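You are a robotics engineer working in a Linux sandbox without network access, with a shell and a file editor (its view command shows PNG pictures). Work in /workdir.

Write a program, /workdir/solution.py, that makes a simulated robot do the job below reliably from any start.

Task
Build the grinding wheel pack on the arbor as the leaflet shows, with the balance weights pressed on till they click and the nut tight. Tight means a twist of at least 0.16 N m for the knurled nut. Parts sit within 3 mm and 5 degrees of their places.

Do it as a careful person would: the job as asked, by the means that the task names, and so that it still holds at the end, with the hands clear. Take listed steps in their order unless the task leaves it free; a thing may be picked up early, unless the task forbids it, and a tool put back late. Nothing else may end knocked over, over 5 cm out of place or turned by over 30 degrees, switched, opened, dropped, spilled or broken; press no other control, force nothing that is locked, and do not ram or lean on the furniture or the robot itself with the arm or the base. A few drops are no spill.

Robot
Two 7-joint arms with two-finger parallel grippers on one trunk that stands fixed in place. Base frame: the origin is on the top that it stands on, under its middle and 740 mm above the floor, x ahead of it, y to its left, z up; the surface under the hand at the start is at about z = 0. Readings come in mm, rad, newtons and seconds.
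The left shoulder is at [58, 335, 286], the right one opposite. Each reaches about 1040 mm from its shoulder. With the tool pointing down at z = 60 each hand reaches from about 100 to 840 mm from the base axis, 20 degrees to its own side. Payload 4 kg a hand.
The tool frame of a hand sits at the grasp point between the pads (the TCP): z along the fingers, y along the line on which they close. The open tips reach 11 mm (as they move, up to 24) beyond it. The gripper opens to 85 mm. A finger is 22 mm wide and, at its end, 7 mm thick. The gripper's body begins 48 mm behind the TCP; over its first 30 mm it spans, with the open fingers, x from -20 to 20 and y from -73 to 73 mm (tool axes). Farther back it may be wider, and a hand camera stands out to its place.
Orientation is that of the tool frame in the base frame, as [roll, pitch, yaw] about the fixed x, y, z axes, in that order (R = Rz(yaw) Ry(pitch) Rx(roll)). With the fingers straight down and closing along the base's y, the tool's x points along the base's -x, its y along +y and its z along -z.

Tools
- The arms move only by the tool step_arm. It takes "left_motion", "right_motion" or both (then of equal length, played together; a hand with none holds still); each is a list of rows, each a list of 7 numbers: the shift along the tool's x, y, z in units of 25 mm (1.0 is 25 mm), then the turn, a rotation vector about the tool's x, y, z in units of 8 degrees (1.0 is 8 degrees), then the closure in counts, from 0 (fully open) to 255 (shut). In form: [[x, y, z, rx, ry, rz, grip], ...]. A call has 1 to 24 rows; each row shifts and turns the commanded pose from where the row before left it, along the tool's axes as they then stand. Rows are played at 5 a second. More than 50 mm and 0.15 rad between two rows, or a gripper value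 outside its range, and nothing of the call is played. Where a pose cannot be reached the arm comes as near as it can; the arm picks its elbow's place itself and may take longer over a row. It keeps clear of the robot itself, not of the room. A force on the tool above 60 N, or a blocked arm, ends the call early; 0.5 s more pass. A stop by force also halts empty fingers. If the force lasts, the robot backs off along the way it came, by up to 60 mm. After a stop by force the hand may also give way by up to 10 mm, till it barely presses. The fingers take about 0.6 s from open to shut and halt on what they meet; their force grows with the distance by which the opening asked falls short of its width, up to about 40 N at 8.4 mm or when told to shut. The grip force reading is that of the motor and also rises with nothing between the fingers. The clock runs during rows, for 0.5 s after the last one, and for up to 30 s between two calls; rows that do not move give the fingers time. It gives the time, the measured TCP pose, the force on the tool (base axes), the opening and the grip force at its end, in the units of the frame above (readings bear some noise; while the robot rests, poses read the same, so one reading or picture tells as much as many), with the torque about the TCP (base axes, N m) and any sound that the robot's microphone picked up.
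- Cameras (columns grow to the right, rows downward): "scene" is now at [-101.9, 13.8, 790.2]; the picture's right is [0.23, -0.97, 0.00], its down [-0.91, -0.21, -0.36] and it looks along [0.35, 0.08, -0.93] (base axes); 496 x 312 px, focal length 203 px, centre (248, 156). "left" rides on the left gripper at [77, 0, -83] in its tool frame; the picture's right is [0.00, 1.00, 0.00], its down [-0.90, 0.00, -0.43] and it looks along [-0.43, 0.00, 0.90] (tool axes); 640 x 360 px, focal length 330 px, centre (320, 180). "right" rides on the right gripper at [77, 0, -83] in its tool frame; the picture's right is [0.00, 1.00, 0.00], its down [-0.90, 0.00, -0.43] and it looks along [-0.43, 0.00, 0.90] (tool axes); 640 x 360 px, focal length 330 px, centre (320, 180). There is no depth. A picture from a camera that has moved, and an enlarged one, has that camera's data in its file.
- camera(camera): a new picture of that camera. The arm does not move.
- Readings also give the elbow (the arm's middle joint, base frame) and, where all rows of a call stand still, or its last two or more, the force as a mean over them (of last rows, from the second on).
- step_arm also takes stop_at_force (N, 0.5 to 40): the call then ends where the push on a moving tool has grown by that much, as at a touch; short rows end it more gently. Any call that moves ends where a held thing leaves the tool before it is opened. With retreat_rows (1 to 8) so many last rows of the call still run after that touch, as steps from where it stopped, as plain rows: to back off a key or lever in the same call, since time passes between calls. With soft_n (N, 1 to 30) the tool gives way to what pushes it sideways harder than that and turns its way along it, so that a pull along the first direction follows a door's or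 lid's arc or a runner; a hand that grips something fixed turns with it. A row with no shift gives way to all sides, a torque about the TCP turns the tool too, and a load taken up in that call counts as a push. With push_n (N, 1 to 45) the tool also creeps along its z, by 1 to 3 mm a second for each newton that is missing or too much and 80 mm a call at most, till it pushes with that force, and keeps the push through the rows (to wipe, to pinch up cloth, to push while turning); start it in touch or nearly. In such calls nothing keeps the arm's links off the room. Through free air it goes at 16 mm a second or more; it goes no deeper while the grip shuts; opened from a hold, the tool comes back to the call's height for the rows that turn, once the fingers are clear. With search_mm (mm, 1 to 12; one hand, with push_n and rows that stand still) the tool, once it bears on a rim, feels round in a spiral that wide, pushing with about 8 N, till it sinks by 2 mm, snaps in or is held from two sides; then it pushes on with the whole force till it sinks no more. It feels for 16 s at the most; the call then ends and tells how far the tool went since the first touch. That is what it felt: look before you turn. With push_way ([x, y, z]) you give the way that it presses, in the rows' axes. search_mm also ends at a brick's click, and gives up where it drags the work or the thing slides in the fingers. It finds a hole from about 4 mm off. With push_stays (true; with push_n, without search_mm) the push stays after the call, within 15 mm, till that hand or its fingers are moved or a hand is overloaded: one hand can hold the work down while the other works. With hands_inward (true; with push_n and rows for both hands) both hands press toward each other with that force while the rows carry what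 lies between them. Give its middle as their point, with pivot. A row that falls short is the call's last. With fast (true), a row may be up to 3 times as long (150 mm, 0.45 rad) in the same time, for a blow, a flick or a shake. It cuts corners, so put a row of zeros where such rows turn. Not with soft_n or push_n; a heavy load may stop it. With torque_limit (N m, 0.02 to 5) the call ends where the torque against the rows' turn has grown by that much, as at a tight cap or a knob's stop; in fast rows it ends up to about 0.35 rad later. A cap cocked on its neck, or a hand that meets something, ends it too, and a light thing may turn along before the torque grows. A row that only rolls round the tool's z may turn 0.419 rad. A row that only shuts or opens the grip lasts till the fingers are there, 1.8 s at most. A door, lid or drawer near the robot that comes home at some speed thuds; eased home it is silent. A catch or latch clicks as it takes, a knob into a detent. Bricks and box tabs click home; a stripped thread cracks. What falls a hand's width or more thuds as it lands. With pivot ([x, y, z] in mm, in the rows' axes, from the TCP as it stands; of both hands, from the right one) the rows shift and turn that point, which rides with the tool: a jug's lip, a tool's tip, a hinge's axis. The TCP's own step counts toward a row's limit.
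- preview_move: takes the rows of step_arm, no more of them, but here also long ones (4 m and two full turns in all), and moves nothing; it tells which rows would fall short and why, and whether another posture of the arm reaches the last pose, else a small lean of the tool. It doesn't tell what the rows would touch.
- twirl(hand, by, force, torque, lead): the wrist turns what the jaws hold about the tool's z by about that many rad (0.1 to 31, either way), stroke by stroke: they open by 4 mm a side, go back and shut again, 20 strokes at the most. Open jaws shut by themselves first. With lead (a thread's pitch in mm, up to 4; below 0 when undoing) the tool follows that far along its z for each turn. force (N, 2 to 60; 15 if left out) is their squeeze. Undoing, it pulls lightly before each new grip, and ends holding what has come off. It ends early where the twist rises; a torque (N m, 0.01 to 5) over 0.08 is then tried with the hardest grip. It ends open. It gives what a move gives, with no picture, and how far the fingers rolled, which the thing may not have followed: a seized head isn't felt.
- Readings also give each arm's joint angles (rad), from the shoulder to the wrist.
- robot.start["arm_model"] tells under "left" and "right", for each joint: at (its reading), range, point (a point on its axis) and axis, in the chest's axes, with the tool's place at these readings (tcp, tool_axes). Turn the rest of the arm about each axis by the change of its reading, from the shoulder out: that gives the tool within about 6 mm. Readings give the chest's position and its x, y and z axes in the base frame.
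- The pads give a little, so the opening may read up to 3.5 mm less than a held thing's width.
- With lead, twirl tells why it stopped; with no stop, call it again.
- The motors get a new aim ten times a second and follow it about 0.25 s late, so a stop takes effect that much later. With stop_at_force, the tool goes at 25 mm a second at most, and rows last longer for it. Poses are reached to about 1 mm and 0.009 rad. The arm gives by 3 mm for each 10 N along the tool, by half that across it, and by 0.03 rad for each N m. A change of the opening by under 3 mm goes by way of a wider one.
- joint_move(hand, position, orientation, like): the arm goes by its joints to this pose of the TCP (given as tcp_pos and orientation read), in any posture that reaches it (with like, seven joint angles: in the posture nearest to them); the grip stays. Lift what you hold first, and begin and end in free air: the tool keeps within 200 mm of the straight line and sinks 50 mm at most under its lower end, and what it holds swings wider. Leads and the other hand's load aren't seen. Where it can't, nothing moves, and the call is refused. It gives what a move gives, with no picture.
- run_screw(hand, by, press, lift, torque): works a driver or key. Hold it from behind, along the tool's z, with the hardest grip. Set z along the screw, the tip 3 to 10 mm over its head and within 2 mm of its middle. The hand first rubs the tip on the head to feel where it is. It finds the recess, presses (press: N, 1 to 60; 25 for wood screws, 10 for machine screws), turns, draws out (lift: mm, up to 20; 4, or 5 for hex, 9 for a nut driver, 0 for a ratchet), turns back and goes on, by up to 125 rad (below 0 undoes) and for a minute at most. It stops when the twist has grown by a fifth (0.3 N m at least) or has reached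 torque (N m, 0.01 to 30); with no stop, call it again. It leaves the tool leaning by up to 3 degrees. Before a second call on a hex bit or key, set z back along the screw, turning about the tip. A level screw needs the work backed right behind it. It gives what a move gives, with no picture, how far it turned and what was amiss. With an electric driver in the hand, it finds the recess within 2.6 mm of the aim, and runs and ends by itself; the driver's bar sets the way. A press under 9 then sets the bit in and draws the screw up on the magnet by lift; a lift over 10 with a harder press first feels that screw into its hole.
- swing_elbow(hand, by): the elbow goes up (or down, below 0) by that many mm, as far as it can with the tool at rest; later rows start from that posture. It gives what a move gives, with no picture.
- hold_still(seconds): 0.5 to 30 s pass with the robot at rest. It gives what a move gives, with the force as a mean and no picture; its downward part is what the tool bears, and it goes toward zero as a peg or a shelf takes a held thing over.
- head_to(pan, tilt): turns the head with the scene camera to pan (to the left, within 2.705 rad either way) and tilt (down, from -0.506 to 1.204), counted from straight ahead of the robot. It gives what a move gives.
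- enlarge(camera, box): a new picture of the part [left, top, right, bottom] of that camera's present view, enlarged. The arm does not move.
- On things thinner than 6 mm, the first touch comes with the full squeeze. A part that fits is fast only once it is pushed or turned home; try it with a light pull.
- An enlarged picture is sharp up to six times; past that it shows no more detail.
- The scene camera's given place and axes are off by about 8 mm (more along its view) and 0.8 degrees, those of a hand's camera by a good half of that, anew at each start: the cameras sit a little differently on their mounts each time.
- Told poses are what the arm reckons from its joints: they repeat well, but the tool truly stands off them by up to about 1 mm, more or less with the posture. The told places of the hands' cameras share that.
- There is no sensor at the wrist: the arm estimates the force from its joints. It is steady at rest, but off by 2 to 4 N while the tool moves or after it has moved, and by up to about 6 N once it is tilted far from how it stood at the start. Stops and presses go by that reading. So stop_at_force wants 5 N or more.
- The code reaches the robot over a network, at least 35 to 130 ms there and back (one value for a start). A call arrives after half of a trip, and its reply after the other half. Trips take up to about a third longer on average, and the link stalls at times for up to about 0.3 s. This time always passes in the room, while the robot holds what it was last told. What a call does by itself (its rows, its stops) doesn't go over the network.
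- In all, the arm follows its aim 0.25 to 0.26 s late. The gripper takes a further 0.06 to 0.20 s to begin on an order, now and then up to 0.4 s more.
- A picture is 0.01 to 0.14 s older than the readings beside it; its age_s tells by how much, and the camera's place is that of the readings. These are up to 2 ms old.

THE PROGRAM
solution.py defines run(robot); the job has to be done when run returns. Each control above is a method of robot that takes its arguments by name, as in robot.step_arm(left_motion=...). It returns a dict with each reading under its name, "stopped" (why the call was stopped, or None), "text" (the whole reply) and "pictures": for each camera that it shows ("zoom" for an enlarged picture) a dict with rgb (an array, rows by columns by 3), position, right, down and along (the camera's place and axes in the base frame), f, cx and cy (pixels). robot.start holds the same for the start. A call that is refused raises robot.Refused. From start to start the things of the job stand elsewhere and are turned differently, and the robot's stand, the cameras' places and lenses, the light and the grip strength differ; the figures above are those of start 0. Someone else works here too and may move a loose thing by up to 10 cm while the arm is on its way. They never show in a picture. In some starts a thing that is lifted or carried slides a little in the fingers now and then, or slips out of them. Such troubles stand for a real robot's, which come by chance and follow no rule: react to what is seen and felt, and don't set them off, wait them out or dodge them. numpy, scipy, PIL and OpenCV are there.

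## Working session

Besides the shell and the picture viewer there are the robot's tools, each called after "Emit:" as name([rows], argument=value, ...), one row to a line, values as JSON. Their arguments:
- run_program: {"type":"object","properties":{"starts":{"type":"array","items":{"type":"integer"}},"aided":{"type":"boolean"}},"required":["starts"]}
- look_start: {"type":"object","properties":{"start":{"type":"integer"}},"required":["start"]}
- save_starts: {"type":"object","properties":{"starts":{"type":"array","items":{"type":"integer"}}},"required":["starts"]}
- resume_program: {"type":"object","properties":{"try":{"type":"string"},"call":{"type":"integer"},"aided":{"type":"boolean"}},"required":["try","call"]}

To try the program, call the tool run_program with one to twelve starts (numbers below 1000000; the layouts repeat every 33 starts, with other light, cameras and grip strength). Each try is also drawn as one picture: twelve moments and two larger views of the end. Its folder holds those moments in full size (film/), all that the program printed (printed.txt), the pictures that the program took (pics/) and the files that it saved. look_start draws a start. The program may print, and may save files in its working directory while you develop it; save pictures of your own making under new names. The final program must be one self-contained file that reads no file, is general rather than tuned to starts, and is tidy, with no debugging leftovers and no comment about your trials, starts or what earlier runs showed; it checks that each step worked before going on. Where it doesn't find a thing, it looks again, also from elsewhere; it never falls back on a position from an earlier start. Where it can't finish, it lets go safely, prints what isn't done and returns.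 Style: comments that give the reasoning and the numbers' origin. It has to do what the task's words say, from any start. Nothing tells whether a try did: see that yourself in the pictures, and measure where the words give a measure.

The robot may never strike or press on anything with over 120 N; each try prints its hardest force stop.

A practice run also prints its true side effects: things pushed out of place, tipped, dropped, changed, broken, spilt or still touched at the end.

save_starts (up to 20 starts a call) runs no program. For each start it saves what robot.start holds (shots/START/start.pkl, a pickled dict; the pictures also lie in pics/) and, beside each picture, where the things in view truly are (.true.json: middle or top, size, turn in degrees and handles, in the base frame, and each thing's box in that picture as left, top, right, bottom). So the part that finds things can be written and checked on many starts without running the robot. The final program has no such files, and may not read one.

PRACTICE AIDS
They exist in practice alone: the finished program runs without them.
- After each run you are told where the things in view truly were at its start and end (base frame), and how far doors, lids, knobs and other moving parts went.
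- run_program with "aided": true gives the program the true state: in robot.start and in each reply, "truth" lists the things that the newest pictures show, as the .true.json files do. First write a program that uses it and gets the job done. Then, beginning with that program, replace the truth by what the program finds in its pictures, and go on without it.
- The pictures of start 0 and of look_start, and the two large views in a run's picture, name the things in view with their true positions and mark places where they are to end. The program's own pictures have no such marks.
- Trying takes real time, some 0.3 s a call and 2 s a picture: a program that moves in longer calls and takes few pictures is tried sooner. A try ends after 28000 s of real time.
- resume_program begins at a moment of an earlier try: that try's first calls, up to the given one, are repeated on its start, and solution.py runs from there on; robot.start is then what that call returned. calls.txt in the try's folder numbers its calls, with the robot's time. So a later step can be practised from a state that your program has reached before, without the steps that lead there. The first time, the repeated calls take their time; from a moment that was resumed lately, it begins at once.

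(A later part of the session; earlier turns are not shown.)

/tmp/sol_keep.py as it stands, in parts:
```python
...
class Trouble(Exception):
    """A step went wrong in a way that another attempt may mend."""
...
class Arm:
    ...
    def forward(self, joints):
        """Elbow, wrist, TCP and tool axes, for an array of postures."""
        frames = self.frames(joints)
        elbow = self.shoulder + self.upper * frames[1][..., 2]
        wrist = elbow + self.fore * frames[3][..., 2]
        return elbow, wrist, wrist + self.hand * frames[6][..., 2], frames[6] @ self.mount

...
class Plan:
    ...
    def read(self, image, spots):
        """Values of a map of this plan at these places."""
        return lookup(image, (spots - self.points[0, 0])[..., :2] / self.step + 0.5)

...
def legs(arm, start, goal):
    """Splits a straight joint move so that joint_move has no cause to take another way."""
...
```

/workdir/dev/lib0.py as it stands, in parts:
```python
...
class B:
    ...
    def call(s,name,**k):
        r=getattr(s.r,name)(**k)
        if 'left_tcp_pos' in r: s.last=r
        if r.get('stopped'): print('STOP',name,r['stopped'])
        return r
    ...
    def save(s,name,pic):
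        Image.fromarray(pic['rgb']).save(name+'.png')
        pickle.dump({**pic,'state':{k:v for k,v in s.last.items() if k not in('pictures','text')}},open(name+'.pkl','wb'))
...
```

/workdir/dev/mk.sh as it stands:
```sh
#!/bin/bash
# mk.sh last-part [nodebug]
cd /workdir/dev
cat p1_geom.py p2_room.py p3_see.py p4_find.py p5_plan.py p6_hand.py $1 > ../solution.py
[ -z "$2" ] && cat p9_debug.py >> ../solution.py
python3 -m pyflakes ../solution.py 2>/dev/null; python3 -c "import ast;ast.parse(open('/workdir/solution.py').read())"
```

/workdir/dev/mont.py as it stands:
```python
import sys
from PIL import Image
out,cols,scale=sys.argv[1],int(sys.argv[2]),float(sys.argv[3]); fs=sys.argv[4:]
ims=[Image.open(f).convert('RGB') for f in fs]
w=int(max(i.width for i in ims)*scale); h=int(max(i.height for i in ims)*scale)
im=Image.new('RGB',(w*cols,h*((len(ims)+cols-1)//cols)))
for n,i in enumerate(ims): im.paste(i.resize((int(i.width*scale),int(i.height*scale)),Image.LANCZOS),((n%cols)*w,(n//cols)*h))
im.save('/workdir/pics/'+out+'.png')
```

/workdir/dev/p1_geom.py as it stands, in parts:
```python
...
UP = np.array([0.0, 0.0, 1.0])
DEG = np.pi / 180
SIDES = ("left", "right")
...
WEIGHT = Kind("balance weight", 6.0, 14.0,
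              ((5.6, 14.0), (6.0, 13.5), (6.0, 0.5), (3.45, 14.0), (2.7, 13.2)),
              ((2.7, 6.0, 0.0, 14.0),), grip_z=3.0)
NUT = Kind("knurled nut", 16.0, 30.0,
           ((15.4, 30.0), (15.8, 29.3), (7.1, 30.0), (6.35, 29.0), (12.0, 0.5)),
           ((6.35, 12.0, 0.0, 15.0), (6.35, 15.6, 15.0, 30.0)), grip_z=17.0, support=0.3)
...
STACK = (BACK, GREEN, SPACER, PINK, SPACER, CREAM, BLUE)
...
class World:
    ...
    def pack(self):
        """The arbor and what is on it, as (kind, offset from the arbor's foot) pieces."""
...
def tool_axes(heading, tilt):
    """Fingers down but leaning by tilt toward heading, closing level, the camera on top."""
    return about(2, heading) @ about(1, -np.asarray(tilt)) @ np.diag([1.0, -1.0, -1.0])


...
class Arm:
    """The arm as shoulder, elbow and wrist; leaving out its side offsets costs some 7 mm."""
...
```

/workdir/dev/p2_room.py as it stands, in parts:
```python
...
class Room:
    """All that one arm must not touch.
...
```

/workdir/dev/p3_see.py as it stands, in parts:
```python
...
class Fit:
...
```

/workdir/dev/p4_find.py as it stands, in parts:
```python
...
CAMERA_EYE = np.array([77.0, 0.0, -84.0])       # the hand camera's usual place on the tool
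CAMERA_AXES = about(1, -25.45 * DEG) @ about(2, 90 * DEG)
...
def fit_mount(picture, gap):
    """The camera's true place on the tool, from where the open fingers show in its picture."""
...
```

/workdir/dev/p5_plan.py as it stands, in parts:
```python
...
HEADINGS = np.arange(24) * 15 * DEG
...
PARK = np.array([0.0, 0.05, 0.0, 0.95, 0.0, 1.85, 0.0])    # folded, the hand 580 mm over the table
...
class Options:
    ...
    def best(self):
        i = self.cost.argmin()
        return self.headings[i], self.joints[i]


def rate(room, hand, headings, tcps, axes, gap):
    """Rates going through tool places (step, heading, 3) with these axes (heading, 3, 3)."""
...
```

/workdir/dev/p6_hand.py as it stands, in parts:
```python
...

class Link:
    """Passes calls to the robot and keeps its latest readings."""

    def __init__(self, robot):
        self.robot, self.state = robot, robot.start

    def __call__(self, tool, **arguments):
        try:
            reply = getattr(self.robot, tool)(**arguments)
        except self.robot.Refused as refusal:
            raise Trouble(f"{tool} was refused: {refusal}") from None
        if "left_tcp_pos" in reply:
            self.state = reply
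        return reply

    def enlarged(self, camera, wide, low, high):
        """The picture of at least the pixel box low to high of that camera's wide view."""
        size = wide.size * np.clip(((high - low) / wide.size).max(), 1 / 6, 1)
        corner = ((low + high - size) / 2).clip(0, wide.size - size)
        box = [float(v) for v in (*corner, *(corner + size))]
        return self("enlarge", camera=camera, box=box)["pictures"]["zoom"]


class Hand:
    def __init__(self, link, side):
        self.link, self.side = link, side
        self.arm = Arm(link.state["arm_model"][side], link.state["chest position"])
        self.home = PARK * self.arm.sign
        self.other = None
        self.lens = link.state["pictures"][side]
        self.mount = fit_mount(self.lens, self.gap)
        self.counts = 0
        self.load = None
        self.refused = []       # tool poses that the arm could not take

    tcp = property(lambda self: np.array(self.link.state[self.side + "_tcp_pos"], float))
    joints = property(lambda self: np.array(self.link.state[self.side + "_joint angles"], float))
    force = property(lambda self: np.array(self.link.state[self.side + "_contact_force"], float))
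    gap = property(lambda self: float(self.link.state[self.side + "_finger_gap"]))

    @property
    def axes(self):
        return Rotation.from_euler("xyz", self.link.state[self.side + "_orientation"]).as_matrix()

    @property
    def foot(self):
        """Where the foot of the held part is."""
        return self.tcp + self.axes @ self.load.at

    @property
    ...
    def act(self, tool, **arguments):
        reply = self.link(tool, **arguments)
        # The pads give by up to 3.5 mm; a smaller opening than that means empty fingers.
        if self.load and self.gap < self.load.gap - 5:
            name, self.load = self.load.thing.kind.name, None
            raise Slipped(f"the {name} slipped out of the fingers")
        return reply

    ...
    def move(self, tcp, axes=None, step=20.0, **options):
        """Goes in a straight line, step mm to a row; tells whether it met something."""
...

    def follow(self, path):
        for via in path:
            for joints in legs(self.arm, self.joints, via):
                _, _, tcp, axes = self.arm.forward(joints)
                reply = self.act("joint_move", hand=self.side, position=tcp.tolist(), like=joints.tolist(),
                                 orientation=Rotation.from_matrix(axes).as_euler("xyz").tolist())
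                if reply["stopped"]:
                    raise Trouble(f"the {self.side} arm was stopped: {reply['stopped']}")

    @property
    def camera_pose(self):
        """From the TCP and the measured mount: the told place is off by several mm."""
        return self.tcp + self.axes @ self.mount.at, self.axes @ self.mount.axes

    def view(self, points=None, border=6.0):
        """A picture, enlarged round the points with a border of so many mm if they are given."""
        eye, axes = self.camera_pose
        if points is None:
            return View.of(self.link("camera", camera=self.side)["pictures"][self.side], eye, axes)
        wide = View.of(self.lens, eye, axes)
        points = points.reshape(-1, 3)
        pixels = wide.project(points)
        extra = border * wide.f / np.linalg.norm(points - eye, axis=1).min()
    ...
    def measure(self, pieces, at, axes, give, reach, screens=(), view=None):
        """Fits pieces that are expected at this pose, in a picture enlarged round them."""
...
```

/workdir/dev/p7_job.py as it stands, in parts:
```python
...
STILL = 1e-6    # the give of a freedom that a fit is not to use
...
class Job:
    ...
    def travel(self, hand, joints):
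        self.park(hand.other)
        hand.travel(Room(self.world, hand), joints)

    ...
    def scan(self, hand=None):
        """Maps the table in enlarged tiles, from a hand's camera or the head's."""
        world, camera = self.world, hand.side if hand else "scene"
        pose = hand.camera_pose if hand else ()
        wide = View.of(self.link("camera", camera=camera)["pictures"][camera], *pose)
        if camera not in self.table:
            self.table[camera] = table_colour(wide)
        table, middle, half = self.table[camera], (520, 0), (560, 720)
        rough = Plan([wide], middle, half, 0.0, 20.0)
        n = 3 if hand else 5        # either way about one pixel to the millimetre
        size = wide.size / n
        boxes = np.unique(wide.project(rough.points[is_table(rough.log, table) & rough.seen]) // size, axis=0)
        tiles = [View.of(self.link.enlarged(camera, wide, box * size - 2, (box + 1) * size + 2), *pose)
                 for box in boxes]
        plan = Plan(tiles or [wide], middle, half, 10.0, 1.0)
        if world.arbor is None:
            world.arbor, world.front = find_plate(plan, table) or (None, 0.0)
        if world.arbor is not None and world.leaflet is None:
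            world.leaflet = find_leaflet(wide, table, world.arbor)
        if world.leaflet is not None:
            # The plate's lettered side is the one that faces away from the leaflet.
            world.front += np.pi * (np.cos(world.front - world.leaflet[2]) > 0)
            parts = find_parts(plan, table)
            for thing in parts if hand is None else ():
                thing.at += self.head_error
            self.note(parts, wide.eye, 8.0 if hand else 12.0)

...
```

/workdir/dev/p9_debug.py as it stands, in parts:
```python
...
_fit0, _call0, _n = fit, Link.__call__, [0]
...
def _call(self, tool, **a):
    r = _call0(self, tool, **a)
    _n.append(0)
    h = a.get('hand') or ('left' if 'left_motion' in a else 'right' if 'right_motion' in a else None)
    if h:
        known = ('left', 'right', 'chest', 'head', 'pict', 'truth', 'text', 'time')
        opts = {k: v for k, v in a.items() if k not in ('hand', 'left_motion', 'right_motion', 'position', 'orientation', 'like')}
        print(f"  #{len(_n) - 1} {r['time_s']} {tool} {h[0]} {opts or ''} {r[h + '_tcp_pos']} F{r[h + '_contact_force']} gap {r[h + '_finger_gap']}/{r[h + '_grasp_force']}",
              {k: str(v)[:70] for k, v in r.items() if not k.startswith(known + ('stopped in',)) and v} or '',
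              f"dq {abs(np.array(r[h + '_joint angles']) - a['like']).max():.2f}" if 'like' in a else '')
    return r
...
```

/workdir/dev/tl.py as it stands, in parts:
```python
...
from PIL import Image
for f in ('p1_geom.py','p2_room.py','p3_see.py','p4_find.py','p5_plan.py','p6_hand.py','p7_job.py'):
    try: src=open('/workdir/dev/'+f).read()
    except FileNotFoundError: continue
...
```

Emit:
resume_program(try="012_start0", call=77)

```text
start 0: the program ran to its end; ended at 113 s after 5 calls; force stops 0; side effects: pack coarse is still touched; picture: runs/014_start0/film.png
truly, at the start (base frame, mm): back flange middle [197.0, 364.0, 5.0], turned -98.0 degrees; abrasive wheel middle [227.0, -240.0, 7.0], turned -45.0 degrees; spacer ring middle [300.0, 132.0, 5.0], turned 167.0 degrees; abrasive wheel middle [374.0, -151.0, 7.0], turned 75.0 degrees; spacer ring middle [335.0, -284.0, 5.0], turned -167.0 degrees; abrasive wheel middle [252.0, 37.0, 7.0], turned 21.0 degrees; balance flange middle [126.0, -67.0, 9.0], turned 22.0 degrees; balance weight middle [379.0, -24.0, 7.0], turned 85.0 degrees; knurled nut middle [334.0, 207.0, 15.0], turned -123.0 degrees; leaflet middle [579.0, -46.0, 133.0], turned -87.0 degrees
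truly, at the end (base frame, mm): back flange middle [280.0, -80.0, 47.0], turned -60.0 degrees; abrasive wheel middle [305.0, -64.0, 183.0], turned -70.0 degrees; spacer ring middle [300.0, 132.0, 5.0], turned 167.0 degrees; abrasive wheel middle [374.0, -151.0, 7.0], turned 75.0 degrees; spacer ring middle [335.0, -284.0, 5.0], turned -167.0 degrees; abrasive wheel middle [252.0, 37.0, 7.0], turned 21.0 degrees; balance flange middle [126.0, -67.0, 9.0], turned 22.0 degrees; balance weight middle [379.0, -24.0, 7.0], turned 85.0 degrees; balance weight middle [340.0, -360.0, 7.0], turned -86.0 degrees; knurled nut middle [334.0, 207.0, 15.0], turned -123.0 degrees; leaflet middle [579.0, -46.0, 133.0], turned -87.0 degrees
[ inf 5.2  5.62  inf  inf 5.76  inf  inf  inf  inf  inf 5.17 4.57 4.26
 4.15 4.12 4.18 3.92 3.9  4.07 4.06 4.36  inf  inf]
270.0 [ 1.25  0.65 -0.02  1.97  0.14 -0.1  -0.1 ] [ 0.67  0.28  0.    2.31  1.84 -0.48 -1.08] [array([ 0.83,  0.21, -0.03,  2.28,  1.75, -0.24, -0.86]), array([ 0.67,  0.28,  0.  ,  2.31,  1.84, -0.48, -1.08])]
[array([ 0.83,  0.21, -0.03,  2.28,  1.75, -0.24, -0.86])]
refused [ 0.83  0.21 -0.03  2.28  1.75 -0.24 -0.86] [300.47 -58.21 200.01] it found no way there; nothing moved
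ok [ 1.15  0.54 -0.02  2.05  0.54 -0.13 -0.29] [264.3, -205.0, 135.5] [1.115, 0.545, -0.061, 2.044, 0.438, -0.117, -0.178] None
ok [ 1.04  0.43 -0.03  2.12  0.95 -0.17 -0.48] [286.4, -165.7, 168.2] [1.03, 0.435, -0.031, 2.126, 0.934, -0.171, -0.464] None
ok [ 0.93  0.32 -0.03  2.2   1.35 -0.21 -0.67] [297.0, -116.5, 189.8] [0.883, 0.325, -0.091, 2.197, 1.344, -0.176, -0.663] None
ok [ 0.83  0.21 -0.03  2.28  1.75 -0.24 -0.86] [300.8, -58.3, 199.8] [0.812, 0.215, -0.047, 2.274, 1.78, -0.234, -0.888] None
```

```bash
cd /workdir && python3 - <<'E'
s=open('dev/p6_hand.py').read()
s=s.replace('''class Link:''','''class Declined(Trouble):
    """The robot would not carry out a call."""


class Link:''')
s=s.replace('raise Trouble(f"{tool} was refused','raise Declined(f"{tool} was refused')
a=s.index("    def follow(self, path):"); b=s.index("    @property\n    def camera_pose")
s=s[:a]+'''    def follow(self, path):
        for via in path:
            for joints in legs(self.arm, self.joints, via):
                self.swing(joints)

    def swing(self, joints, halvings=3):
        """One joint move.  Near a straight wrist the robot finds its way only over short ones."""
        _, _, tcp, axes = self.arm.forward(joints)
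        try:
            reply = self.act("joint_move", hand=self.side, position=tcp.tolist(), like=joints.tolist(),
                             orientation=Rotation.from_matrix(axes).as_euler("xyz").tolist())
        except Declined:
            if halvings == 0:
                self.refused.append((tcp, axes))
                raise
            self.swing((self.joints + joints) / 2, halvings - 1)
            self.swing(joints, halvings - 1)
            return
        if reply["stopped"]:
            raise Trouble(f"the {self.side} arm was stopped: {reply['stopped']}")

'''+s[b:]
open('dev/p6_hand.py','w').write(s)
s=open('dev/p9_debug.py').read()
s=s.replace("    r = _call0(self, tool, **a)\n","    try: r = _call0(self, tool, **a)\n    except Declined as e:\n        print('   REFUSED', tool, str(e)[:200], a.get('hand'), np.array(a.get('position', 0)), np.array(a.get('like', 0))); raise\n")
open('dev/p9_debug.py','w').write(s)
E
dev/mk.sh p7_job.py
```

```text
(no output)
```

Emit:
run_program(starts=[0])

```text
start 0: the program ran to its end; ended at 548 s after 291 calls; force stops 0; side effects: none; picture: runs/015_start0/film.png
truly, at the start (base frame, mm): back flange middle [197.0, 364.0, 5.0], turned -98.0 degrees; abrasive wheel middle [227.0, -240.0, 7.0], turned -45.0 degrees; spacer ring middle [300.0, 132.0, 5.0], turned 167.0 degrees; abrasive wheel middle [374.0, -151.0, 7.0], turned 75.0 degrees; spacer ring middle [335.0, -284.0, 5.0], turned -167.0 degrees; abrasive wheel middle [252.0, 37.0, 7.0], turned 21.0 degrees; balance flange middle [126.0, -67.0, 9.0], turned 22.0 degrees; balance weight middle [379.0, -24.0, 7.0], turned 85.0 degrees; knurled nut middle [334.0, 207.0, 15.0], turned -123.0 degrees; leaflet middle [579.0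, -46.0, 133.0], turned -87.0 degrees
truly, at the end (base frame, mm): abrasive wheel middle [280.0, -80.0, 58.0], turned -60.0 degrees; abrasive wheel middle [280.0, -80.0, 80.0], turned 30.0 degrees; abrasive wheel middle [280.0, -80.0, 102.0], turned 6.0 degrees; balance flange middle [280.0, -80.0, 117.0], turned 30.0 degrees; balance weight middle [257.0, -80.0, 125.0], turned 11.0 degrees; balance weight middle [291.0, -100.0, 125.0], turned 165.0 degrees; balance weight middle [292.0, -61.0, 125.0], turned -26.0 degrees; knurled nut middle [280.0, -80.0, 134.0], turned -152.0 degrees
 F[0.7, 0.1, 0.1] gap 48.0/0.0 {'fingers rolled': '16.232', 'strokes': '6'} 
   twirl [0.03 1.48 7.74] 
fingers rolled: 16.232
strokes: 6 [ 0.43  0.85 -1.18  1.61  0.8   1.27  2.96]
   fit079 sup 0.75 at [279.99 -78.62 125.33] moved [ 0.25 -1.76 -0.4 ] turned [1.41 0.22 0.  ]
  #279 462.9 twirl l {'by': 20, 'lead': 1.75, 'force': 15, 'torque': 0.22} [280.0, -79.4, 161.7] F[1.1, 0.6, 0.7] gap 48.0/0.1 {'fingers rolled': '12.566', 'strokes': '5'} 
   twirl [0.53 1.42 4.72] 
fingers rolled: 12.566
strokes: 5 [ 0.44  0.84 -1.17  1.63  0.82  1.25  2.94]
   fit080 sup 0.77 at [280.17 -78.26 121.77] moved [-0.06 -1.34 -0.95] turned [1.43 0.07 0.  ]
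  #281 516.0 twirl l {'by': 20, 'lead': 1.75, 'force': 15, 'torque': 0.22} [280.5, -79.2, 159.2] F[-0.1, -0.6, 0.2] gap 48.0/0.1 {'stopped': 'the twist at the wrist rose to the torque asked for', 'fingers rolled': '8.308', 'strokes': '5'} 
   twirl [-0.76 -0.74  2.18] 
fingers rolled: 8.308
strokes: 5
stopped: the twist at the wrist rose to the torque asked for [ 0.62  0.65 -0.74  1.64  0.5   1.06  1.44]
   fit081 sup 0.76 at [279.55 -78.94 119.37] moved [ 0.6   0.15 -0.81] turned [-0.1   1.36 -0.  ]
  #283 527.8 twirl l {'by': 20, 'lead': 1.75, 'force': 15, 'torque': 0.22} [280.6, -79.2, 159.1] F[1.0, 0.3, 0.8] gap 48.0/0.0 {'stopped': 'the twist at the wrist rose to the torque asked for', 'fingers rolled': '0.035', 'strokes': '2'} 
   twirl [-0.66 -0.88  2.08] 
fingers rolled: 0.035
strokes: 2
stopped: the twist at the wrist rose to the torque asked for [ 0.61  0.65 -0.75  1.65  0.5   1.05  1.47]
   fit082 sup 0.60 at [279.37 -79.14 119.64] moved [ 0.33  0.09 -0.44] turned [-0.22  1.22 -0.  ]
  #285 539.6 twirl l {'by': 20, 'lead': 1.75, 'force': 15, 'torque': 0.22} [280.2, -79.2, 159.0] F[0.7, 0.3, 1.1] gap 48.0/0.0 {'stopped': 'the twist at the wrist rose to the torque asked for', 'fingers rolled': '0.035', 'strokes': '2'} 
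   twirl [-0.97 -0.88  1.97] 
fingers rolled: 0.035
strokes: 2
stopped: the twist at the wrist rose to the torque asked for [ 0.61  0.65 -0.76  1.65  0.52  1.05  1.51]
   fit083 sup 0.74 at [279.62 -79.13 119.3 ] moved [ 0.89  0.1  -0.67] turned [-0.22  1.33 -0.  ]
  #287 540.9 step_arm l  [280.2, -79.1, 158.9] F[0.3, 0.5, 1.2] gap 45.6/0.0  
  #288 542.2 step_arm l  [280.2, -78.9, 219.7] F[-0.1, -0.5, 0.0] gap 45.6/0.0  
  #289 545.2 joint_move l  [467.7, 108.3, 388.4] F[1.1, 0.0, 0.5] gap 45.6/0.0  dq 0.01
  #290 548.2 joint_move l  [434.2, 330.7, 579.6] F[0.3, 0.1, 0.8] gap 45.6/0.2  dq 0.06
```

```bash
cd /workdir && awk '/^weight/{f=1} f' runs/015_start0/printed.txt | cut -c1-250 | grep -v joint_move | head -120 | sed -n '1,32p;75,120p'; cat runs/015_start0/film/*.json 2>/dev/null | head -5; ls runs/015_start0 runs/015_start0/film | grep -v fit
```

```text
weight
  #184 235.8 step_arm r  [341.5, -358.2, 111.2] F[-0.7, -0.3, -0.1] gap 25.7/0.1  
   fit051 sup 0.97 at [ 338.74 -360.49   -1.06] moved [-0.68 -0.22 -1.06] turned [-0.01 -0.02  0.  ]
  #187 237.2 step_arm r  [338.9, -360.5, 54.6] F[-0.6, -0.2, -0.8] gap 25.7/0.0  
  #188 238.9 step_arm r {'stop_at_force': 8} [339.0, -360.6, 26.9] F[-0.2, -0.3, -0.3] gap 25.7/0.0  
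   fit052 sup 0.96 at [ 338.86 -360.66    0.07] moved [ 0.12 -0.17  0.07] turned [ 0.   -0.04  0.  ]
  #190 239.9 step_arm r  [338.8, -360.6, 26.9] F[-0.4, -0.5, 0.5] gap 12.0/30.2  
  #191 241.2 step_arm r  [338.5, -360.0, 97.0] F[0.0, -0.2, -0.3] gap 12.0/29.4  
   fit053 sup 0.83 at [ 338.48 -360.01   69.89] moved [-0.14  0.06 -0.21] turned [ 0.41 -0.51  0.  ]
   fit054 sup 0.86 at [276.4  -87.06 146.2 ] moved [-0.09  0.01 -0.19] turned [ 0.34 -0.8   0.  ]
   fit055 sup 0.80 at [280.02 -80.63   0.45] moved [-1.14 -1.3   0.45] turned [ 0.22 -0.11 -0.07]
  #196 245.8 step_arm r  [291.9, -60.5, 166.4] F[-0.1, -0.3, -0.7] gap 12.0/29.9  
   fit056 sup 0.82 at [291.73 -61.26 139.41] moved [0.04 0.11 0.3 ] turned [ 0.09  0.89 -0.  ]
  #198 250.1 step_arm r {'stop_at_force': 8} [291.6, -60.9, 144.6] F[0.1, 0.2, 0.8] gap 12.0/30.2 {'stopped': 'stopped in row 19 (right hand): the force on the tool changed by as mu', 'heard': 'snap'} 
   press 8 [ 0.13 -0.35 -0.39]
  #199 251.5 step_arm r  [291.6, -60.9, 144.6] F[0.0, -0.2, 0.6] gap 12.0/29.3  
  #200 252.8 step_arm r  [291.3, -61.0, 146.1] F[0.1, 0.2, -0.6] gap 12.0/29.8  
  #201 254.2 step_arm r  [291.4, -61.0, 146.1] F[-0.3, 0.8, -1.3] gap 12.0/29.4  
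  #202 255.3 step_arm r  [291.6, -60.9, 146.9] F[0.0, 0.1, -1.3] gap 12.0/29.5  
  #203 256.6 step_arm r  [291.6, -60.9, 146.8] F[0.1, 0.0, -1.0] gap 12.0/30.3  
   pulled [ 0.13 -0.35  1.81]
   fit057 sup 0.82 at [291.7  -61.18 120.22] moved [0.22 0.38 0.41] turned [ 0.16 -0.51  0.  ]
   after [0.35 0.03 2.22]
  #205 257.7 step_arm r  [291.6, -60.9, 146.8] F[-0.3, 0.4, 0.5] gap 25.9/0.1  
  #206 258.8 step_arm r  [291.9, -60.7, 188.9] F[-0.6, -0.8, -0.3] gap 25.9/0.0  
weight
  #208 261.3 step_arm r  [376.0, -7.3, 111.7] F[0.1, -0.9, -0.1] gap 25.9/0.0  
   fit058 sup 0.97 at [379.28 -26.22  -0.9 ] moved [-0.1  -0.02 -0.9 ] turned [ 0.03  0.01 -0.  ]
  #211 262.9 step_arm r  [379.7, -26.3, 53.7] F[1.1, -0.5, -1.2] gap 25.9/0.0  
  #212 264.6 step_arm r {'stop_at_force': 8} [379.4, -26.7, 27.3] F[-0.3, 0.5, 0.1] gap 25.9/0.0  
   fit059 sup 0.99 at [379.35 -26.21  -0.23] moved [ 0.07  0.01 -0.23] turned [ 0.02 -0.02  0.  ]
  #214 265.8 step_arm r  [379.3, -26.7, 27.0] F[0.0, -0.1, -0.2] gap 12.0/35.0  
  #258 322.6 step_arm l  [290.5, -97.5, 190.1] F[1.7, 0.1, -1.5] gap 25.9/0.0  
nut
  #260 326.0 step_arm l  [339.0, 200.5, 124.9] F[1.6, -1.4, 0.5] gap 46.1/0.0  
   fit072 sup 0.72 at [332.15 208.21  -0.71] moved [-0.05 -0.26 -0.71] turned [ 0.   -0.01  0.  ]
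  #263 327.4 step_arm l  [331.9, 208.3, 83.8] F[0.1, -0.5, 0.5] gap 46.1/0.1  
  #264 329.7 step_arm l {'stop_at_force': 8} [332.2, 209.1, 39.3] F[1.3, -0.7, 1.4] gap 46.1/0.0  
   fit073 sup 0.77 at [332.13 208.26  -0.12] moved [-0.02  0.05 -0.12] turned [-0.   -0.04  0.  ]
  #266 330.9 step_arm l  [332.1, 209.1, 39.7] F[1.8, 0.4, 1.9] gap 31.9/32.8  
  #267 332.3 step_arm l  [332.0, 209.0, 110.0] F[1.1, -0.9, -0.3] gap 31.9/32.9  
   fit074 sup 0.76 at [333.55 208.23  70.95] moved [1.42 0.13 0.65] turned [-0.11 -1.38 -0.  ]
   fit075 sup 0.79 at [258.96 -41.24 145.78] moved [0.14 0.04 0.07] turned [ 0.11  0.08 -0.  ]
   fit076 sup 0.86 at [279.65 -77.98  -0.56] moved [-0.52  0.13 -0.56] turned [ 0.18  0.03 -0.15]
  #272 336.3 step_arm l  [279.8, -78.3, 179.0] F[0.3, 1.2, -0.9] gap 31.9/33.0  
   fit077 sup 0.77 at [280.29 -79.16 139.96] moved [ 0.05 -0.02 -0.02] turned [ 0.06 -0.11  0.  ]
  #274 337.1 step_arm l  [279.0, -77.5, 176.6] F[0.2, 0.4, -0.8] gap 31.9/32.8  
   fit078 sup 0.78 at [279.53 -78.39 137.56] moved [ 0.01  0.04 -0.01] turned [ 0.04  0.04 -0.  ]
  #276 338.5 step_arm l {'stop_at_force': 6} [279.3, -77.9, 168.9] F[0.0, 0.0, 1.2] gap 31.9/33.1 {'stopped': 'stopped in row 2 (left hand): the force on the tool changed by as much'} 
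   touch [ 0.24 -0.47 11.86]
  #277 403.3 twirl l {'by': 20, 'lead': 1.75, 'force': 15, 'torque': 0.22} [280.2, -79.5, 164.7] F[0.7, 0.1, 0.1] gap 48.0/0.0 {'fingers rolled': '16.232', 'strokes': '6'} 
   twirl [0.03 1.48 7.74] 
fingers rolled: 16.232
strokes: 6 [ 0.43  0.85 -1.18  1.61  0.8   1.27  2.96]
   fit079 sup 0.75 at [279.99 -78.62 125.33] moved [ 0.25 -1.76 -0.4 ] turned [1.41 0.22 0.  ]
  #279 462.9 twirl l {'by': 20, 'lead': 1.75, 'force': 15, 'torque': 0.22} [280.0, -79.4, 161.7] F[1.1, 0.6, 0.7] gap 48.0/0.1 {'fingers rolled': '12.566', 'strokes': '5'} 
   twirl [0.53 1.42 4.72] 
fingers rolled: 12.566
strokes: 5 [ 0.44  0.84 -1.17  1.63  0.82  1.25  2.94]
   fit080 sup 0.77 at [280.17 -78.26 121.77] moved [-0.06 -1.34 -0.95] turned [1.43 0.07 0.  ]
  #281 516.0 twirl l {'by': 20, 'lead': 1.75, 'force': 15, 'torque': 0.22} [280.5, -79.2, 159.2] F[-0.1, -0.6, 0.2] gap 48.0/0.1 {'stopped': 'the twist at the wrist rose to the torque asked for', 'fingers rolled': '8.308', 'strokes': '5'} 
   twirl [-0.76 -0.74  2.18] 
fingers rolled: 8.308
strokes: 5
stopped: the twist at the wrist rose to the torque asked for [ 0.62  0.65 -0.74  1.64  0.5   1.06  1.44]
   fit081 sup 0.76 at [279.55 -78.94 119.37] moved [ 0.6   0.15 -0.81] turned [-0.1   1.36 -0.  ]
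  #283 527.8 twirl l {'by': 20, 'lead': 1.75, 'force': 15, 'torque': 0.22} [280.6, -79.2, 159.1] F[1.0, 0.3, 0.8] gap 48.0/0.0 {'stopped': 'the twist at the wrist rose to the torque asked for', 'fingers rolled': '0.035', 'strokes': '2'} 
   twirl [-0.66 -0.88  2.08] 
fingers rolled: 0.035
strokes: 2
stopped: the twist at the wrist rose to the torque asked for [ 0.61  0.65 -0.75  1.65  0.5   1.05  1.47]
   fit082 sup 0.60 at [279.37 -79.14 119.64] moved [ 0.33  0.09 -0.44] turned [-0.22  1.22 -0.  ]
  #285 539.6 twirl l {'by': 20, 'lead': 1.75, 'force': 15, 'torque': 0.22} [280.2, -79.2, 159.0] F[0.7, 0.3, 1.1] gap 48.0/0.0 {'stopped': 'the twist at the wrist rose to the torque asked for', 'fingers rolled': '0.035', 'strokes': '2'} 
   twirl [-0.97 -0.88  1.97] 
fingers rolled: 0.035
strokes: 2
stopped: the twist at the wrist rose to the torque asked for [ 0.61  0.65 -0.76  1.65  0.52  1.05  1.51]
   fit083 sup 0.74 at [279.62 -79.13 119.3 ] moved [ 0.89  0.1  -0.67] turned [-0.22  1.33 -0.  ]
runs/015_start0:
calls.txt
film
film.png
pics
printed.txt
solution.py

runs/015_start0/film:
00_0s.png
01_23s.png
02_40s.png
03_71s.png
04_97s.png
05_123s.png
06_148s.png
07_186s.png
08_235s.png
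09_296s.png
10_403s.png
11_548s.png
```

View /workdir/runs/015_start0/film.png

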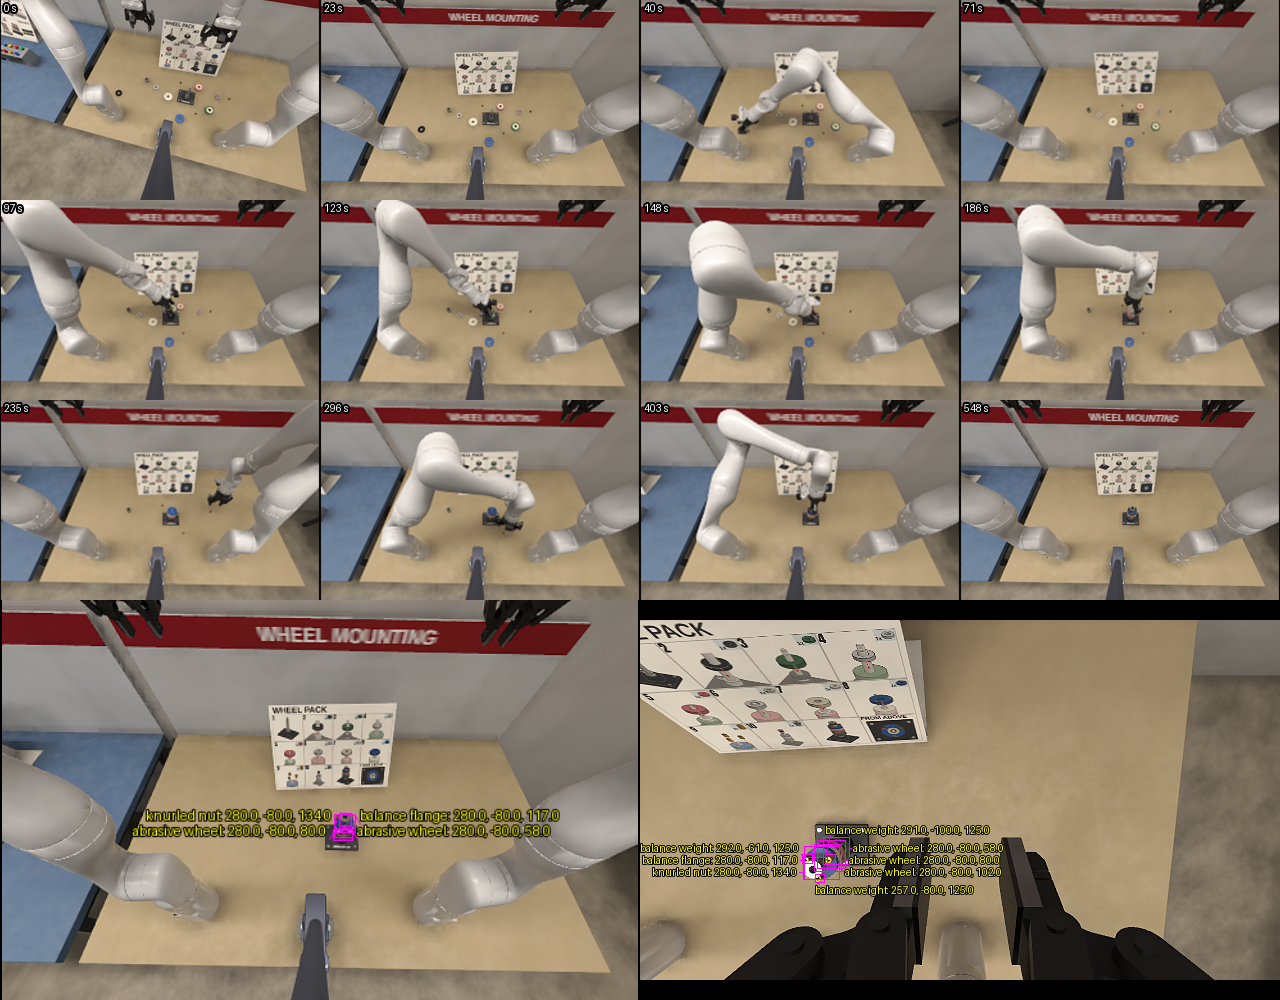

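```bash
cd /workdir && awk '/^weight/{f=1} f' runs/015_start0/printed.txt | cut -c1-250 | grep -A8 -B1 "  press" | sed -n '11,40p'; cat > solution.py <<'E'
import numpy as np
def run(robot):
    def mv(z, n=1, **k):
        r = robot.step_arm(right_motion=[[0,0,z/25/n,0,0,0,246]]*n+([[0,0,0,0,0,0,246]]*3 if not k else []), **k)
        print(z, r['right_tcp_pos'], r['right_contact_force'], r.get('heard'), r['stopped'] and r['stopped'][:30])
    mv(0)
    for i in range(10): mv(-0.4)
    for i in range(16): mv(0.5)
    for i in range(16): mv(-0.5)
    mv(12, 8, stop_at_force=8)
    mv(0)
    for i in range(6): mv(-0.5)
E
```

```text
--
  #223 279.0 step_arm r {'stop_at_force': 8} [255.8, -80.3, 144.9] F[0.0, -1.4, -0.3] gap 12.0/35.2 {'stopped': 'stopped in row 18 (right hand): the force on the tool changed by as mu', 'heard': 'snap'} 
   press 8 [-0.93  0.46 -0.48]
  #224 280.4 step_arm r  [255.8, -80.3, 144.9] F[0.0, -1.5, -0.3] gap 12.0/35.0  
  #225 281.7 step_arm r  [255.6, -80.5, 146.3] F[0.4, 0.2, -1.5] gap 12.0/34.7  
  #226 283.0 step_arm r  [255.6, -80.5, 146.3] F[0.4, 0.3, -1.1] gap 12.0/34.8  
  #227 284.2 step_arm r  [255.7, -80.4, 147.1] F[-0.1, 0.4, -3.0] gap 12.0/35.4  
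  #228 285.5 step_arm r  [255.7, -80.4, 147.1] F[0.0, 0.4, -2.7] gap 12.0/35.1  
   pulled [-1.03  0.36  1.72]
   fit064 sup 0.84 at [255.8  -80.37 119.64] moved [-0.01  0.04 -0.07] turned [ 0.15 -0.41  0.  ]
   after [-1.04  0.4   1.64]
--
  #250 313.7 step_arm l {'stop_at_force': 8} [290.8, -98.0, 145.1] F[1.5, -0.2, 1.2] gap 12.0/30.5 {'stopped': 'stopped in row 19 (left hand): the force on the tool changed by as muc', 'heard': 'snap'} 
   press 8 [ 0.2   0.07 -0.57]
  #251 315.0 step_arm l  [290.8, -98.0, 145.1] F[1.4, -0.2, 1.1] gap 12.0/29.7  
  #252 316.4 step_arm l  [290.7, -97.8, 146.1] F[1.0, -0.4, -1.0] gap 12.0/30.0  
  #253 317.7 step_arm l  [290.7, -97.8, 146.0] F[1.0, -0.4, -1.1] gap 12.0/30.4  
  #254 318.8 step_arm l  [290.7, -97.9, 146.8] F[1.4, -0.5, -1.5] gap 12.0/30.8  
  #255 320.2 step_arm l  [290.7, -97.8, 146.7] F[1.0, -0.8, -1.5] gap 12.0/30.3  
   pulled [0.1  0.27 1.03]
   fit071 sup 0.80 at [291.05 -98.3  119.31] moved [ 0.11 -0.34  0.27] turned [-0.23 -0.47 -0.  ]
   after [ 0.22 -0.07  1.31]
```

Emit:
resume_program(try="015_start0", call=198)

```text
start 0: the program ran to its end; ended at 319 s after 51 calls; force stops 0; side effects: pack weight3 is still touched; picture: runs/016_start0/film.png
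truly, at the start (base frame, mm): back flange middle [197.0, 364.0, 5.0], turned -98.0 degrees; abrasive wheel middle [227.0, -240.0, 7.0], turned -45.0 degrees; spacer ring middle [300.0, 132.0, 5.0], turned 167.0 degrees; abrasive wheel middle [374.0, -151.0, 7.0], turned 75.0 degrees; spacer ring middle [335.0, -284.0, 5.0], turned -167.0 degrees; abrasive wheel middle [252.0, 37.0, 7.0], turned 21.0 degrees; balance flange middle [126.0, -67.0, 9.0], turned 22.0 degrees; balance weight middle [379.0, -24.0, 7.0], turned 85.0 degrees; knurled nut middle [334.0, 207.0, 15.0], turned -123.0 degrees; leaflet middle [579.0, -46.0, 133.0], turned -87.0 degrees
truly, at the end (base frame, mm): abrasive wheel middle [280.0, -80.0, 58.0], turned -61.0 degrees; abrasive wheel middle [280.0, -80.0, 80.0], turned 30.0 degrees; abrasive wheel middle [280.0, -80.0, 102.0], turned 6.0 degrees; balance flange middle [280.0, -80.0, 120.0], turned 30.0 degrees; balance weight middle [379.0, -24.0, 7.0], turned 85.0 degrees; balance weight middle [292.0, -60.0, 127.0], turned -26.0 degrees; knurled nut middle [334.0, 207.0, 15.0], turned -123.0 degrees; leaflet middle [579.0, -46.0, 133.0], turned -87.0 degrees
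[-0.2, 0.0, -0.6] None None
-0.4 [291.5, -60.6, 147.3] [0.3, -0.7, -1.0] None None
-0.4 [291.5, -60.7, 147.3] [0.5, -0.5, -1.8] None None
-0.4 [291.3, -60.8, 148.2] [0.5, -0.3, -2.0] None None
-0.4 [291.3, -60.8, 148.2] [0.8, -0.4, -2.2] None None
-0.4 [291.3, -60.6, 149.0] [0.2, 0.2, -1.1] None None
0.5 [291.3, -60.6, 148.9] [-0.1, -0.2, -1.4] None None
0.5 [291.2, -60.7, 147.9] [-0.2, 0.6, -0.9] None None
0.5 [291.2, -60.6, 147.9] [-0.4, 0.9, -1.8] None None
0.5 [291.2, -60.7, 147.9] [-0.8, 0.7, -1.4] None None
0.5 [291.1, -60.8, 146.4] [-0.3, -0.1, -0.9] None None
0.5 [291.1, -60.8, 146.4] [-0.2, 0.4, -1.0] None None
0.5 [291.4, -60.4, 145.5] [-0.8, 0.2, 0.7] None None
0.5 [291.4, -60.4, 145.5] [-0.4, 0.4, 0.7] None None
0.5 [291.4, -60.4, 145.3] [-0.7, 0.5, 2.7] None None
0.5 [291.4, -60.4, 145.3] [-0.5, 0.5, 2.7] None None
0.5 [291.4, -60.4, 145.3] [-0.4, 0.4, 2.4] None None
0.5 [291.5, -60.6, 145.2] [-0.8, 1.1, 5.2] None None
0.5 [291.5, -60.6, 145.2] [-0.5, 1.4, 5.0] None None
0.5 [291.6, -60.4, 145.1] [-0.8, -0.1, 8.2] None None
0.5 [291.6, -60.4, 145.1] [-0.7, -0.4, 7.7] None None
0.5 [291.7, -60.5, 145.0] [-1.0, -0.4, 9.0] None None
-0.5 [291.7, -60.4, 145.0] [-0.9, -1.4, 8.4] None None
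-0.5 [291.7, -60.4, 145.0] [-0.6, -1.2, 8.5] None None
-0.5 [291.7, -60.6, 145.1] [-0.6, 0.7, 6.0] None None
-0.5 [291.7, -60.5, 145.1] [-0.3, -0.9, 5.9] None None
-0.5 [291.7, -60.5, 145.1] [-0.3, -0.5, 3.1] None None
-0.5 [291.7, -60.5, 145.1] [-0.6, -0.3, 3.0] None None
-0.5 [291.6, -60.5, 145.2] [0.4, 0.3, -0.3] None None
-0.5 [291.6, -60.5, 145.2] [0.3, 0.3, -0.3] None None
-0.5 [291.6, -60.5, 145.2] [0.0, 0.2, -0.4] None None
-0.5 [291.6, -60.5, 146.0] [0.3, 0.0, -1.3] None None
-0.5 [291.4, -60.8, 146.7] [-0.8, 0.2, -2.2] None None
-0.5 [291.4, -60.9, 146.6] [-0.4, -0.3, -1.7] None None
-0.5 [291.3, -60.6, 147.4] [-0.4, -0.9, -2.3] None None
-0.5 [291.5, -60.5, 148.1] [0.3, -0.3, -1.6] None None
-0.5 [291.4, -60.5, 148.1] [0.3, -0.3, -1.8] None None
-0.5 [291.4, -60.7, 148.8] [-0.4, -0.7, -1.0] None None
12 [291.5, -60.3, 145.1] [0.0, -0.5, 0.2] None stopped in row 7 (right hand):
0 [291.5, -60.3, 145.1] [0.0, -0.2, 0.0] None None
-0.5 [291.5, -60.3, 145.1] [-0.3, -0.1, -0.1] None None
-0.5 [291.4, -60.7, 145.7] [-0.2, -1.2, -1.6] None None
-0.5 [291.4, -60.7, 145.7] [0.0, -1.1, -1.3] None None
-0.5 [291.8, -60.5, 146.6] [-0.1, -1.0, -2.7] None None
-0.5 [291.6, -60.4, 147.2] [0.2, 0.1, -1.7] None None
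-0.5 [291.6, -60.4, 147.2] [0.6, -0.1, -1.5] None None
```

```bash
cd /workdir && cat > dev/resume_lib.py <<'E'

def resumed(robot):
    st = dict(robot.start); st.update(START)
    hs = []
    link = Link(robot)
    for side in SIDES:
        h = Hand.__new__(Hand); h.link, h.side = link, side
        h.arm = Arm(st['arm_model'][side], st['chest position']); h.home = PARK * h.arm.sign; h.refused = []; h.load = None
        h.counts = int(round(255 * (1 - min(h.gap, 85) / 85)))
        h.mount = Fit(np.array(MOUNT[side][0]), np.array(MOUNT[side][1]), 1.0)
        h.lens = link('camera', camera=side)['pictures'][side]
        hs.append(h)
    hs[0].other, hs[1].other = hs[1], hs[0]
    job = Job.__new__(Job); job.link, job.hands = link, hs
    return job
E
cat > dev/mkx.py <<'E'
import pickle, sys
exec(open('/workdir/dev/tl.py').read())
s=pickle.load(open(f'/workdir/shots/{sys.argv[1]}/start.pkl','rb'))
d={k:s[k] for k in ('arm_model','chest position')}
m={}
for side in SIDES:
    f=fit_mount(s['pictures'][side], s[side+'_finger_gap']); m[side]=(f.at.tolist(), f.axes.tolist())
src=''.join(open('/workdir/dev/'+f).read() for f in ('p1_geom.py','p2_room.py','p3_see.py','p4_find.py','p5_plan.py','p6_hand.py','p7_job.py','p9_debug.py','resume_lib.py'))
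open('/workdir/solution.py','w').write(src+'\nSTART='+repr(d)+'\nMOUNT='+repr(m)+'\n'+open('/workdir/dev/'+sys.argv[2]).read())
E
cat > dev/x3.py <<'E'
def run(robot):
    job = resumed(robot)
    job.world = w = World(np.array([280.1, -80.5, 0]), 0.0, np.pi, (570.8, -47.3, 0.031), [], list(STACK), np.pi, [0,1,2])
    hand = job.hands[1]
    spot = w.arbor + 122 * UP
    for tilt in (70 * DEG, 95 * DEG):
        axes = tool_axes(HEADINGS, tilt)
        tcp = spot - axes @ (CAMERA_EYE + 170 * CAMERA_AXES[:, 2])
        o = rate(Room(w, hand), hand, HEADINGS, np.stack([tcp, tcp]), axes, 85.0)
        print(o.cost)
        o.cost += 3 * np.cos(3 * (HEADINGS - 0))* -1
        if np.isfinite(o.cost.min()):
            job.travel(hand, o.best()[1])
            f = hand.measure(w.pack(), w.arbor, np.eye(3), [2, 2, 2, .003, .003, .03], 6, [(NUT, 119 * UP)])
            v = hand.view(spot + np.array([[0,0,30],[0,0,-15],[25,0,0],[-25,0,0],[0,25,0],[0,-25,0]]), 3)
            _Im.fromarray(v.rgb.astype(np.uint8)).save(f'side{int(tilt/DEG)}.png')
            f = hand.measure([(NUT, np.zeros(3))], w.arbor + 118 * UP, np.eye(3), [2, 2, 2, .02, .02, STILL], 6, [(k, o - 118 * UP) for k, o in w.pack() if k is WEIGHT])
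E
python3 dev/mkx.py 0 x3.py
```

```text
(no output)
```

Emit:
resume_program(try="015_start0", call=290)

```text
start 0: the program ran to its end; ended at 565 s after 14 calls; force stops 0; side effects: none; picture: runs/017_start0/film.png
truly, at the start (base frame, mm): back flange middle [197.0, 364.0, 5.0], turned -98.0 degrees; abrasive wheel middle [227.0, -240.0, 7.0], turned -45.0 degrees; spacer ring middle [300.0, 132.0, 5.0], turned 167.0 degrees; abrasive wheel middle [374.0, -151.0, 7.0], turned 75.0 degrees; spacer ring middle [335.0, -284.0, 5.0], turned -167.0 degrees; abrasive wheel middle [252.0, 37.0, 7.0], turned 21.0 degrees; balance flange middle [126.0, -67.0, 9.0], turned 22.0 degrees; balance weight middle [379.0, -24.0, 7.0], turned 85.0 degrees; knurled nut middle [334.0, 207.0, 15.0], turned -123.0 degrees; leaflet middle [579.0, -46.0, 133.0], turned -87.0 degrees
truly, at the end (base frame, mm): abrasive wheel middle [280.0, -80.0, 58.0], turned -61.0 degrees; abrasive wheel middle [280.0, -80.0, 80.0], turned 30.0 degrees; abrasive wheel middle [280.0, -80.0, 102.0], turned 7.0 degrees; balance flange middle [280.0, -80.0, 117.0], turned 30.0 degrees; balance weight middle [257.0, -80.0, 125.0], turned 10.0 degrees; balance weight middle [292.0, -100.0, 125.0], turned 165.0 degrees; balance weight middle [292.0, -60.0, 125.0], turned -26.0 degrees; knurled nut middle [280.0, -80.0, 134.0], turned -154.0 degrees; leaflet middle [579.0, -46.0, 133.0], turned -87.0 degrees
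[ inf  inf  inf  inf  inf  inf  inf 2.98 3.02 3.63  inf  inf  inf  inf  inf  inf  inf  inf  inf  inf  inf 5.24  inf  inf]
  #3 551.0 joint_move r  [331.1, -462.7, 794.5] F[-0.7, -0.7, 1.8] gap 25.9/0.1  dq 0.02
   REFUSED joint_move joint_move was refused: it found no way there; nothing moved right [ 582.69 -430.18  902.6 ] [-0.1  -0.13 -0.03  1.35  1.36  0.22 -0.06]
  #4 553.5 joint_move r  [447.6, -520.8, 892.7] F[-1.8, -0.5, 2.0] gap 25.9/0.1  dq 0.02
   REFUSED joint_move joint_move was refused: it found no way there; nothing moved right [ 582.69 -430.18  902.6 ] [-0.1  -0.13 -0.03  1.35  1.36  0.22 -0.06]
  #5 555.1 joint_move r  [513.3, -492.3, 917.5] F[-0.8, -1.7, 3.3] gap 25.9/0.1  dq 0.04
  #6 556.7 joint_move r  [583.1, -429.9, 902.5] F[0.1, -1.4, 3.2] gap 25.9/0.1  dq 0.07
  #7 559.2 joint_move r  [671.5, -275.1, 724.7] F[-1.4, -0.4, 2.7] gap 25.9/0.0  dq 0.07
  #8 561.6 joint_move r  [582.7, -191.3, 445.0] F[-0.5, 1.6, -0.3] gap 25.9/0.1  dq 0.05
  #9 564.3 joint_move r  [313.4, -138.7, 142.3] F[0.9, 0.4, 0.8] gap 25.9/0.0  dq 0.00
   fit001 sup 0.65 at [280.35 -81.18  -0.77] moved [ 0.25 -0.68 -0.77] turned [-0.14  0.1   0.26]
   fit002 sup 0.73 at [280.15 -81.8  118.7 ] moved [ 0.05 -1.3   0.7 ] turned [-0.92  0.51 -0.  ]
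[inf inf inf inf inf inf inf inf inf inf inf inf inf inf inf inf inf inf inf inf inf inf inf inf]
```

```bash
cd /workdir && python3 dev/mont.py m 2 1 runs/017_start0/side70.png runs/017_start0/fit001.jpg runs/017_start0/fit002.jpg runs/015_start0/fit083.jpg
```

```text
(no output)
```

View /workdir/pics/m.png

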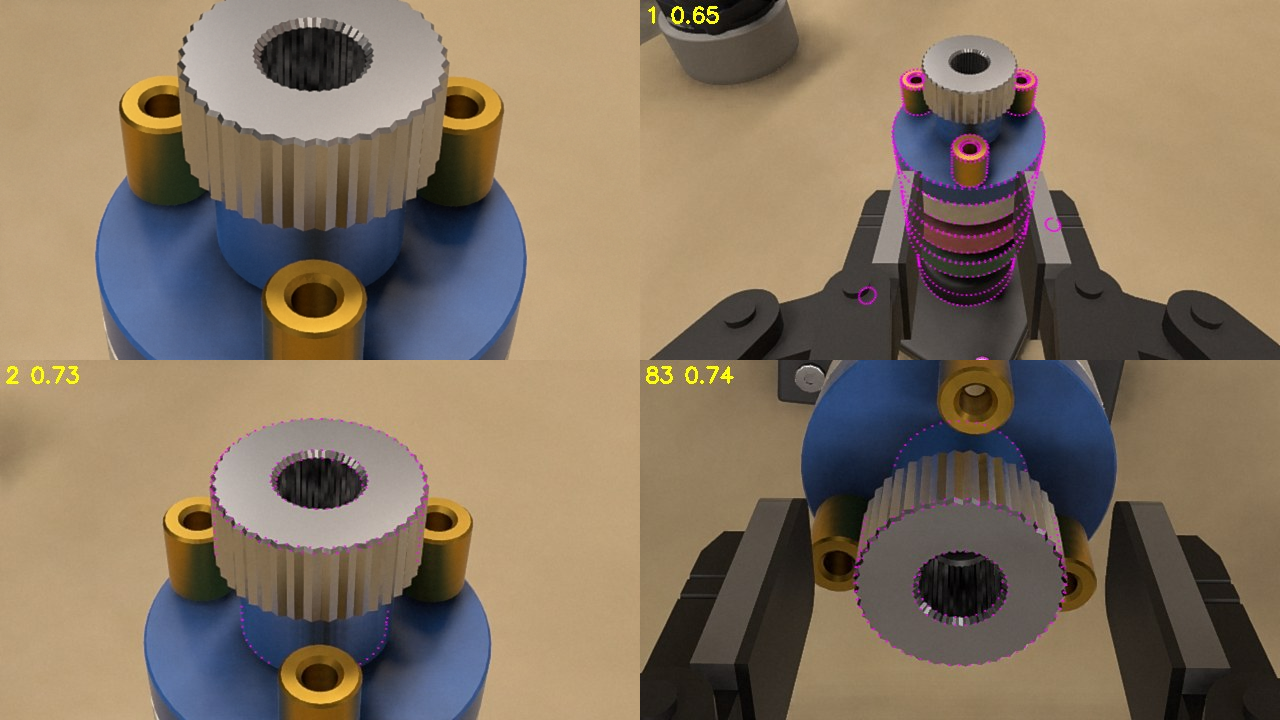

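```bash
cd /workdir && cat > solution.py <<'E'
import numpy as np
def run(robot):
    def nut():
        r = robot.camera(camera='left')
        return [(t['centre'], t.get('yaw'), {k: v for k, v in t.items() if k not in ('centre', 'yaw', 'name', 'box')}) for t in r.get('truth', []) if 'nut' in t['name']]
    def show(tag, r):
        print(tag, r['left_tcp_pos'][2], 'yaw %.3f' % r['left_orientation'][2], r['left_wrist_torque'], r['left_finger_gap'], r['left_grasp_force'], r.get('heard'), r.get('fingers rolled'), r['stopped'] and r['stopped'][:60])
    def rot(deg, g=255, **k):
        r = robot.step_arm(left_motion=[[0,0,0,0,0,deg/8,g]] + [[0,0,0,0,0,0,g]]*3, **k); show(deg, r)
    print(nut())
    rot(0, 120); rot(0); rot(0)
    for i in range(14):
        rot(1.5)
        if i % 2: print(nut()[0][:2])
    rot(0, 120); print(nut()[0][:2])
E
```

```text
(no output)
```

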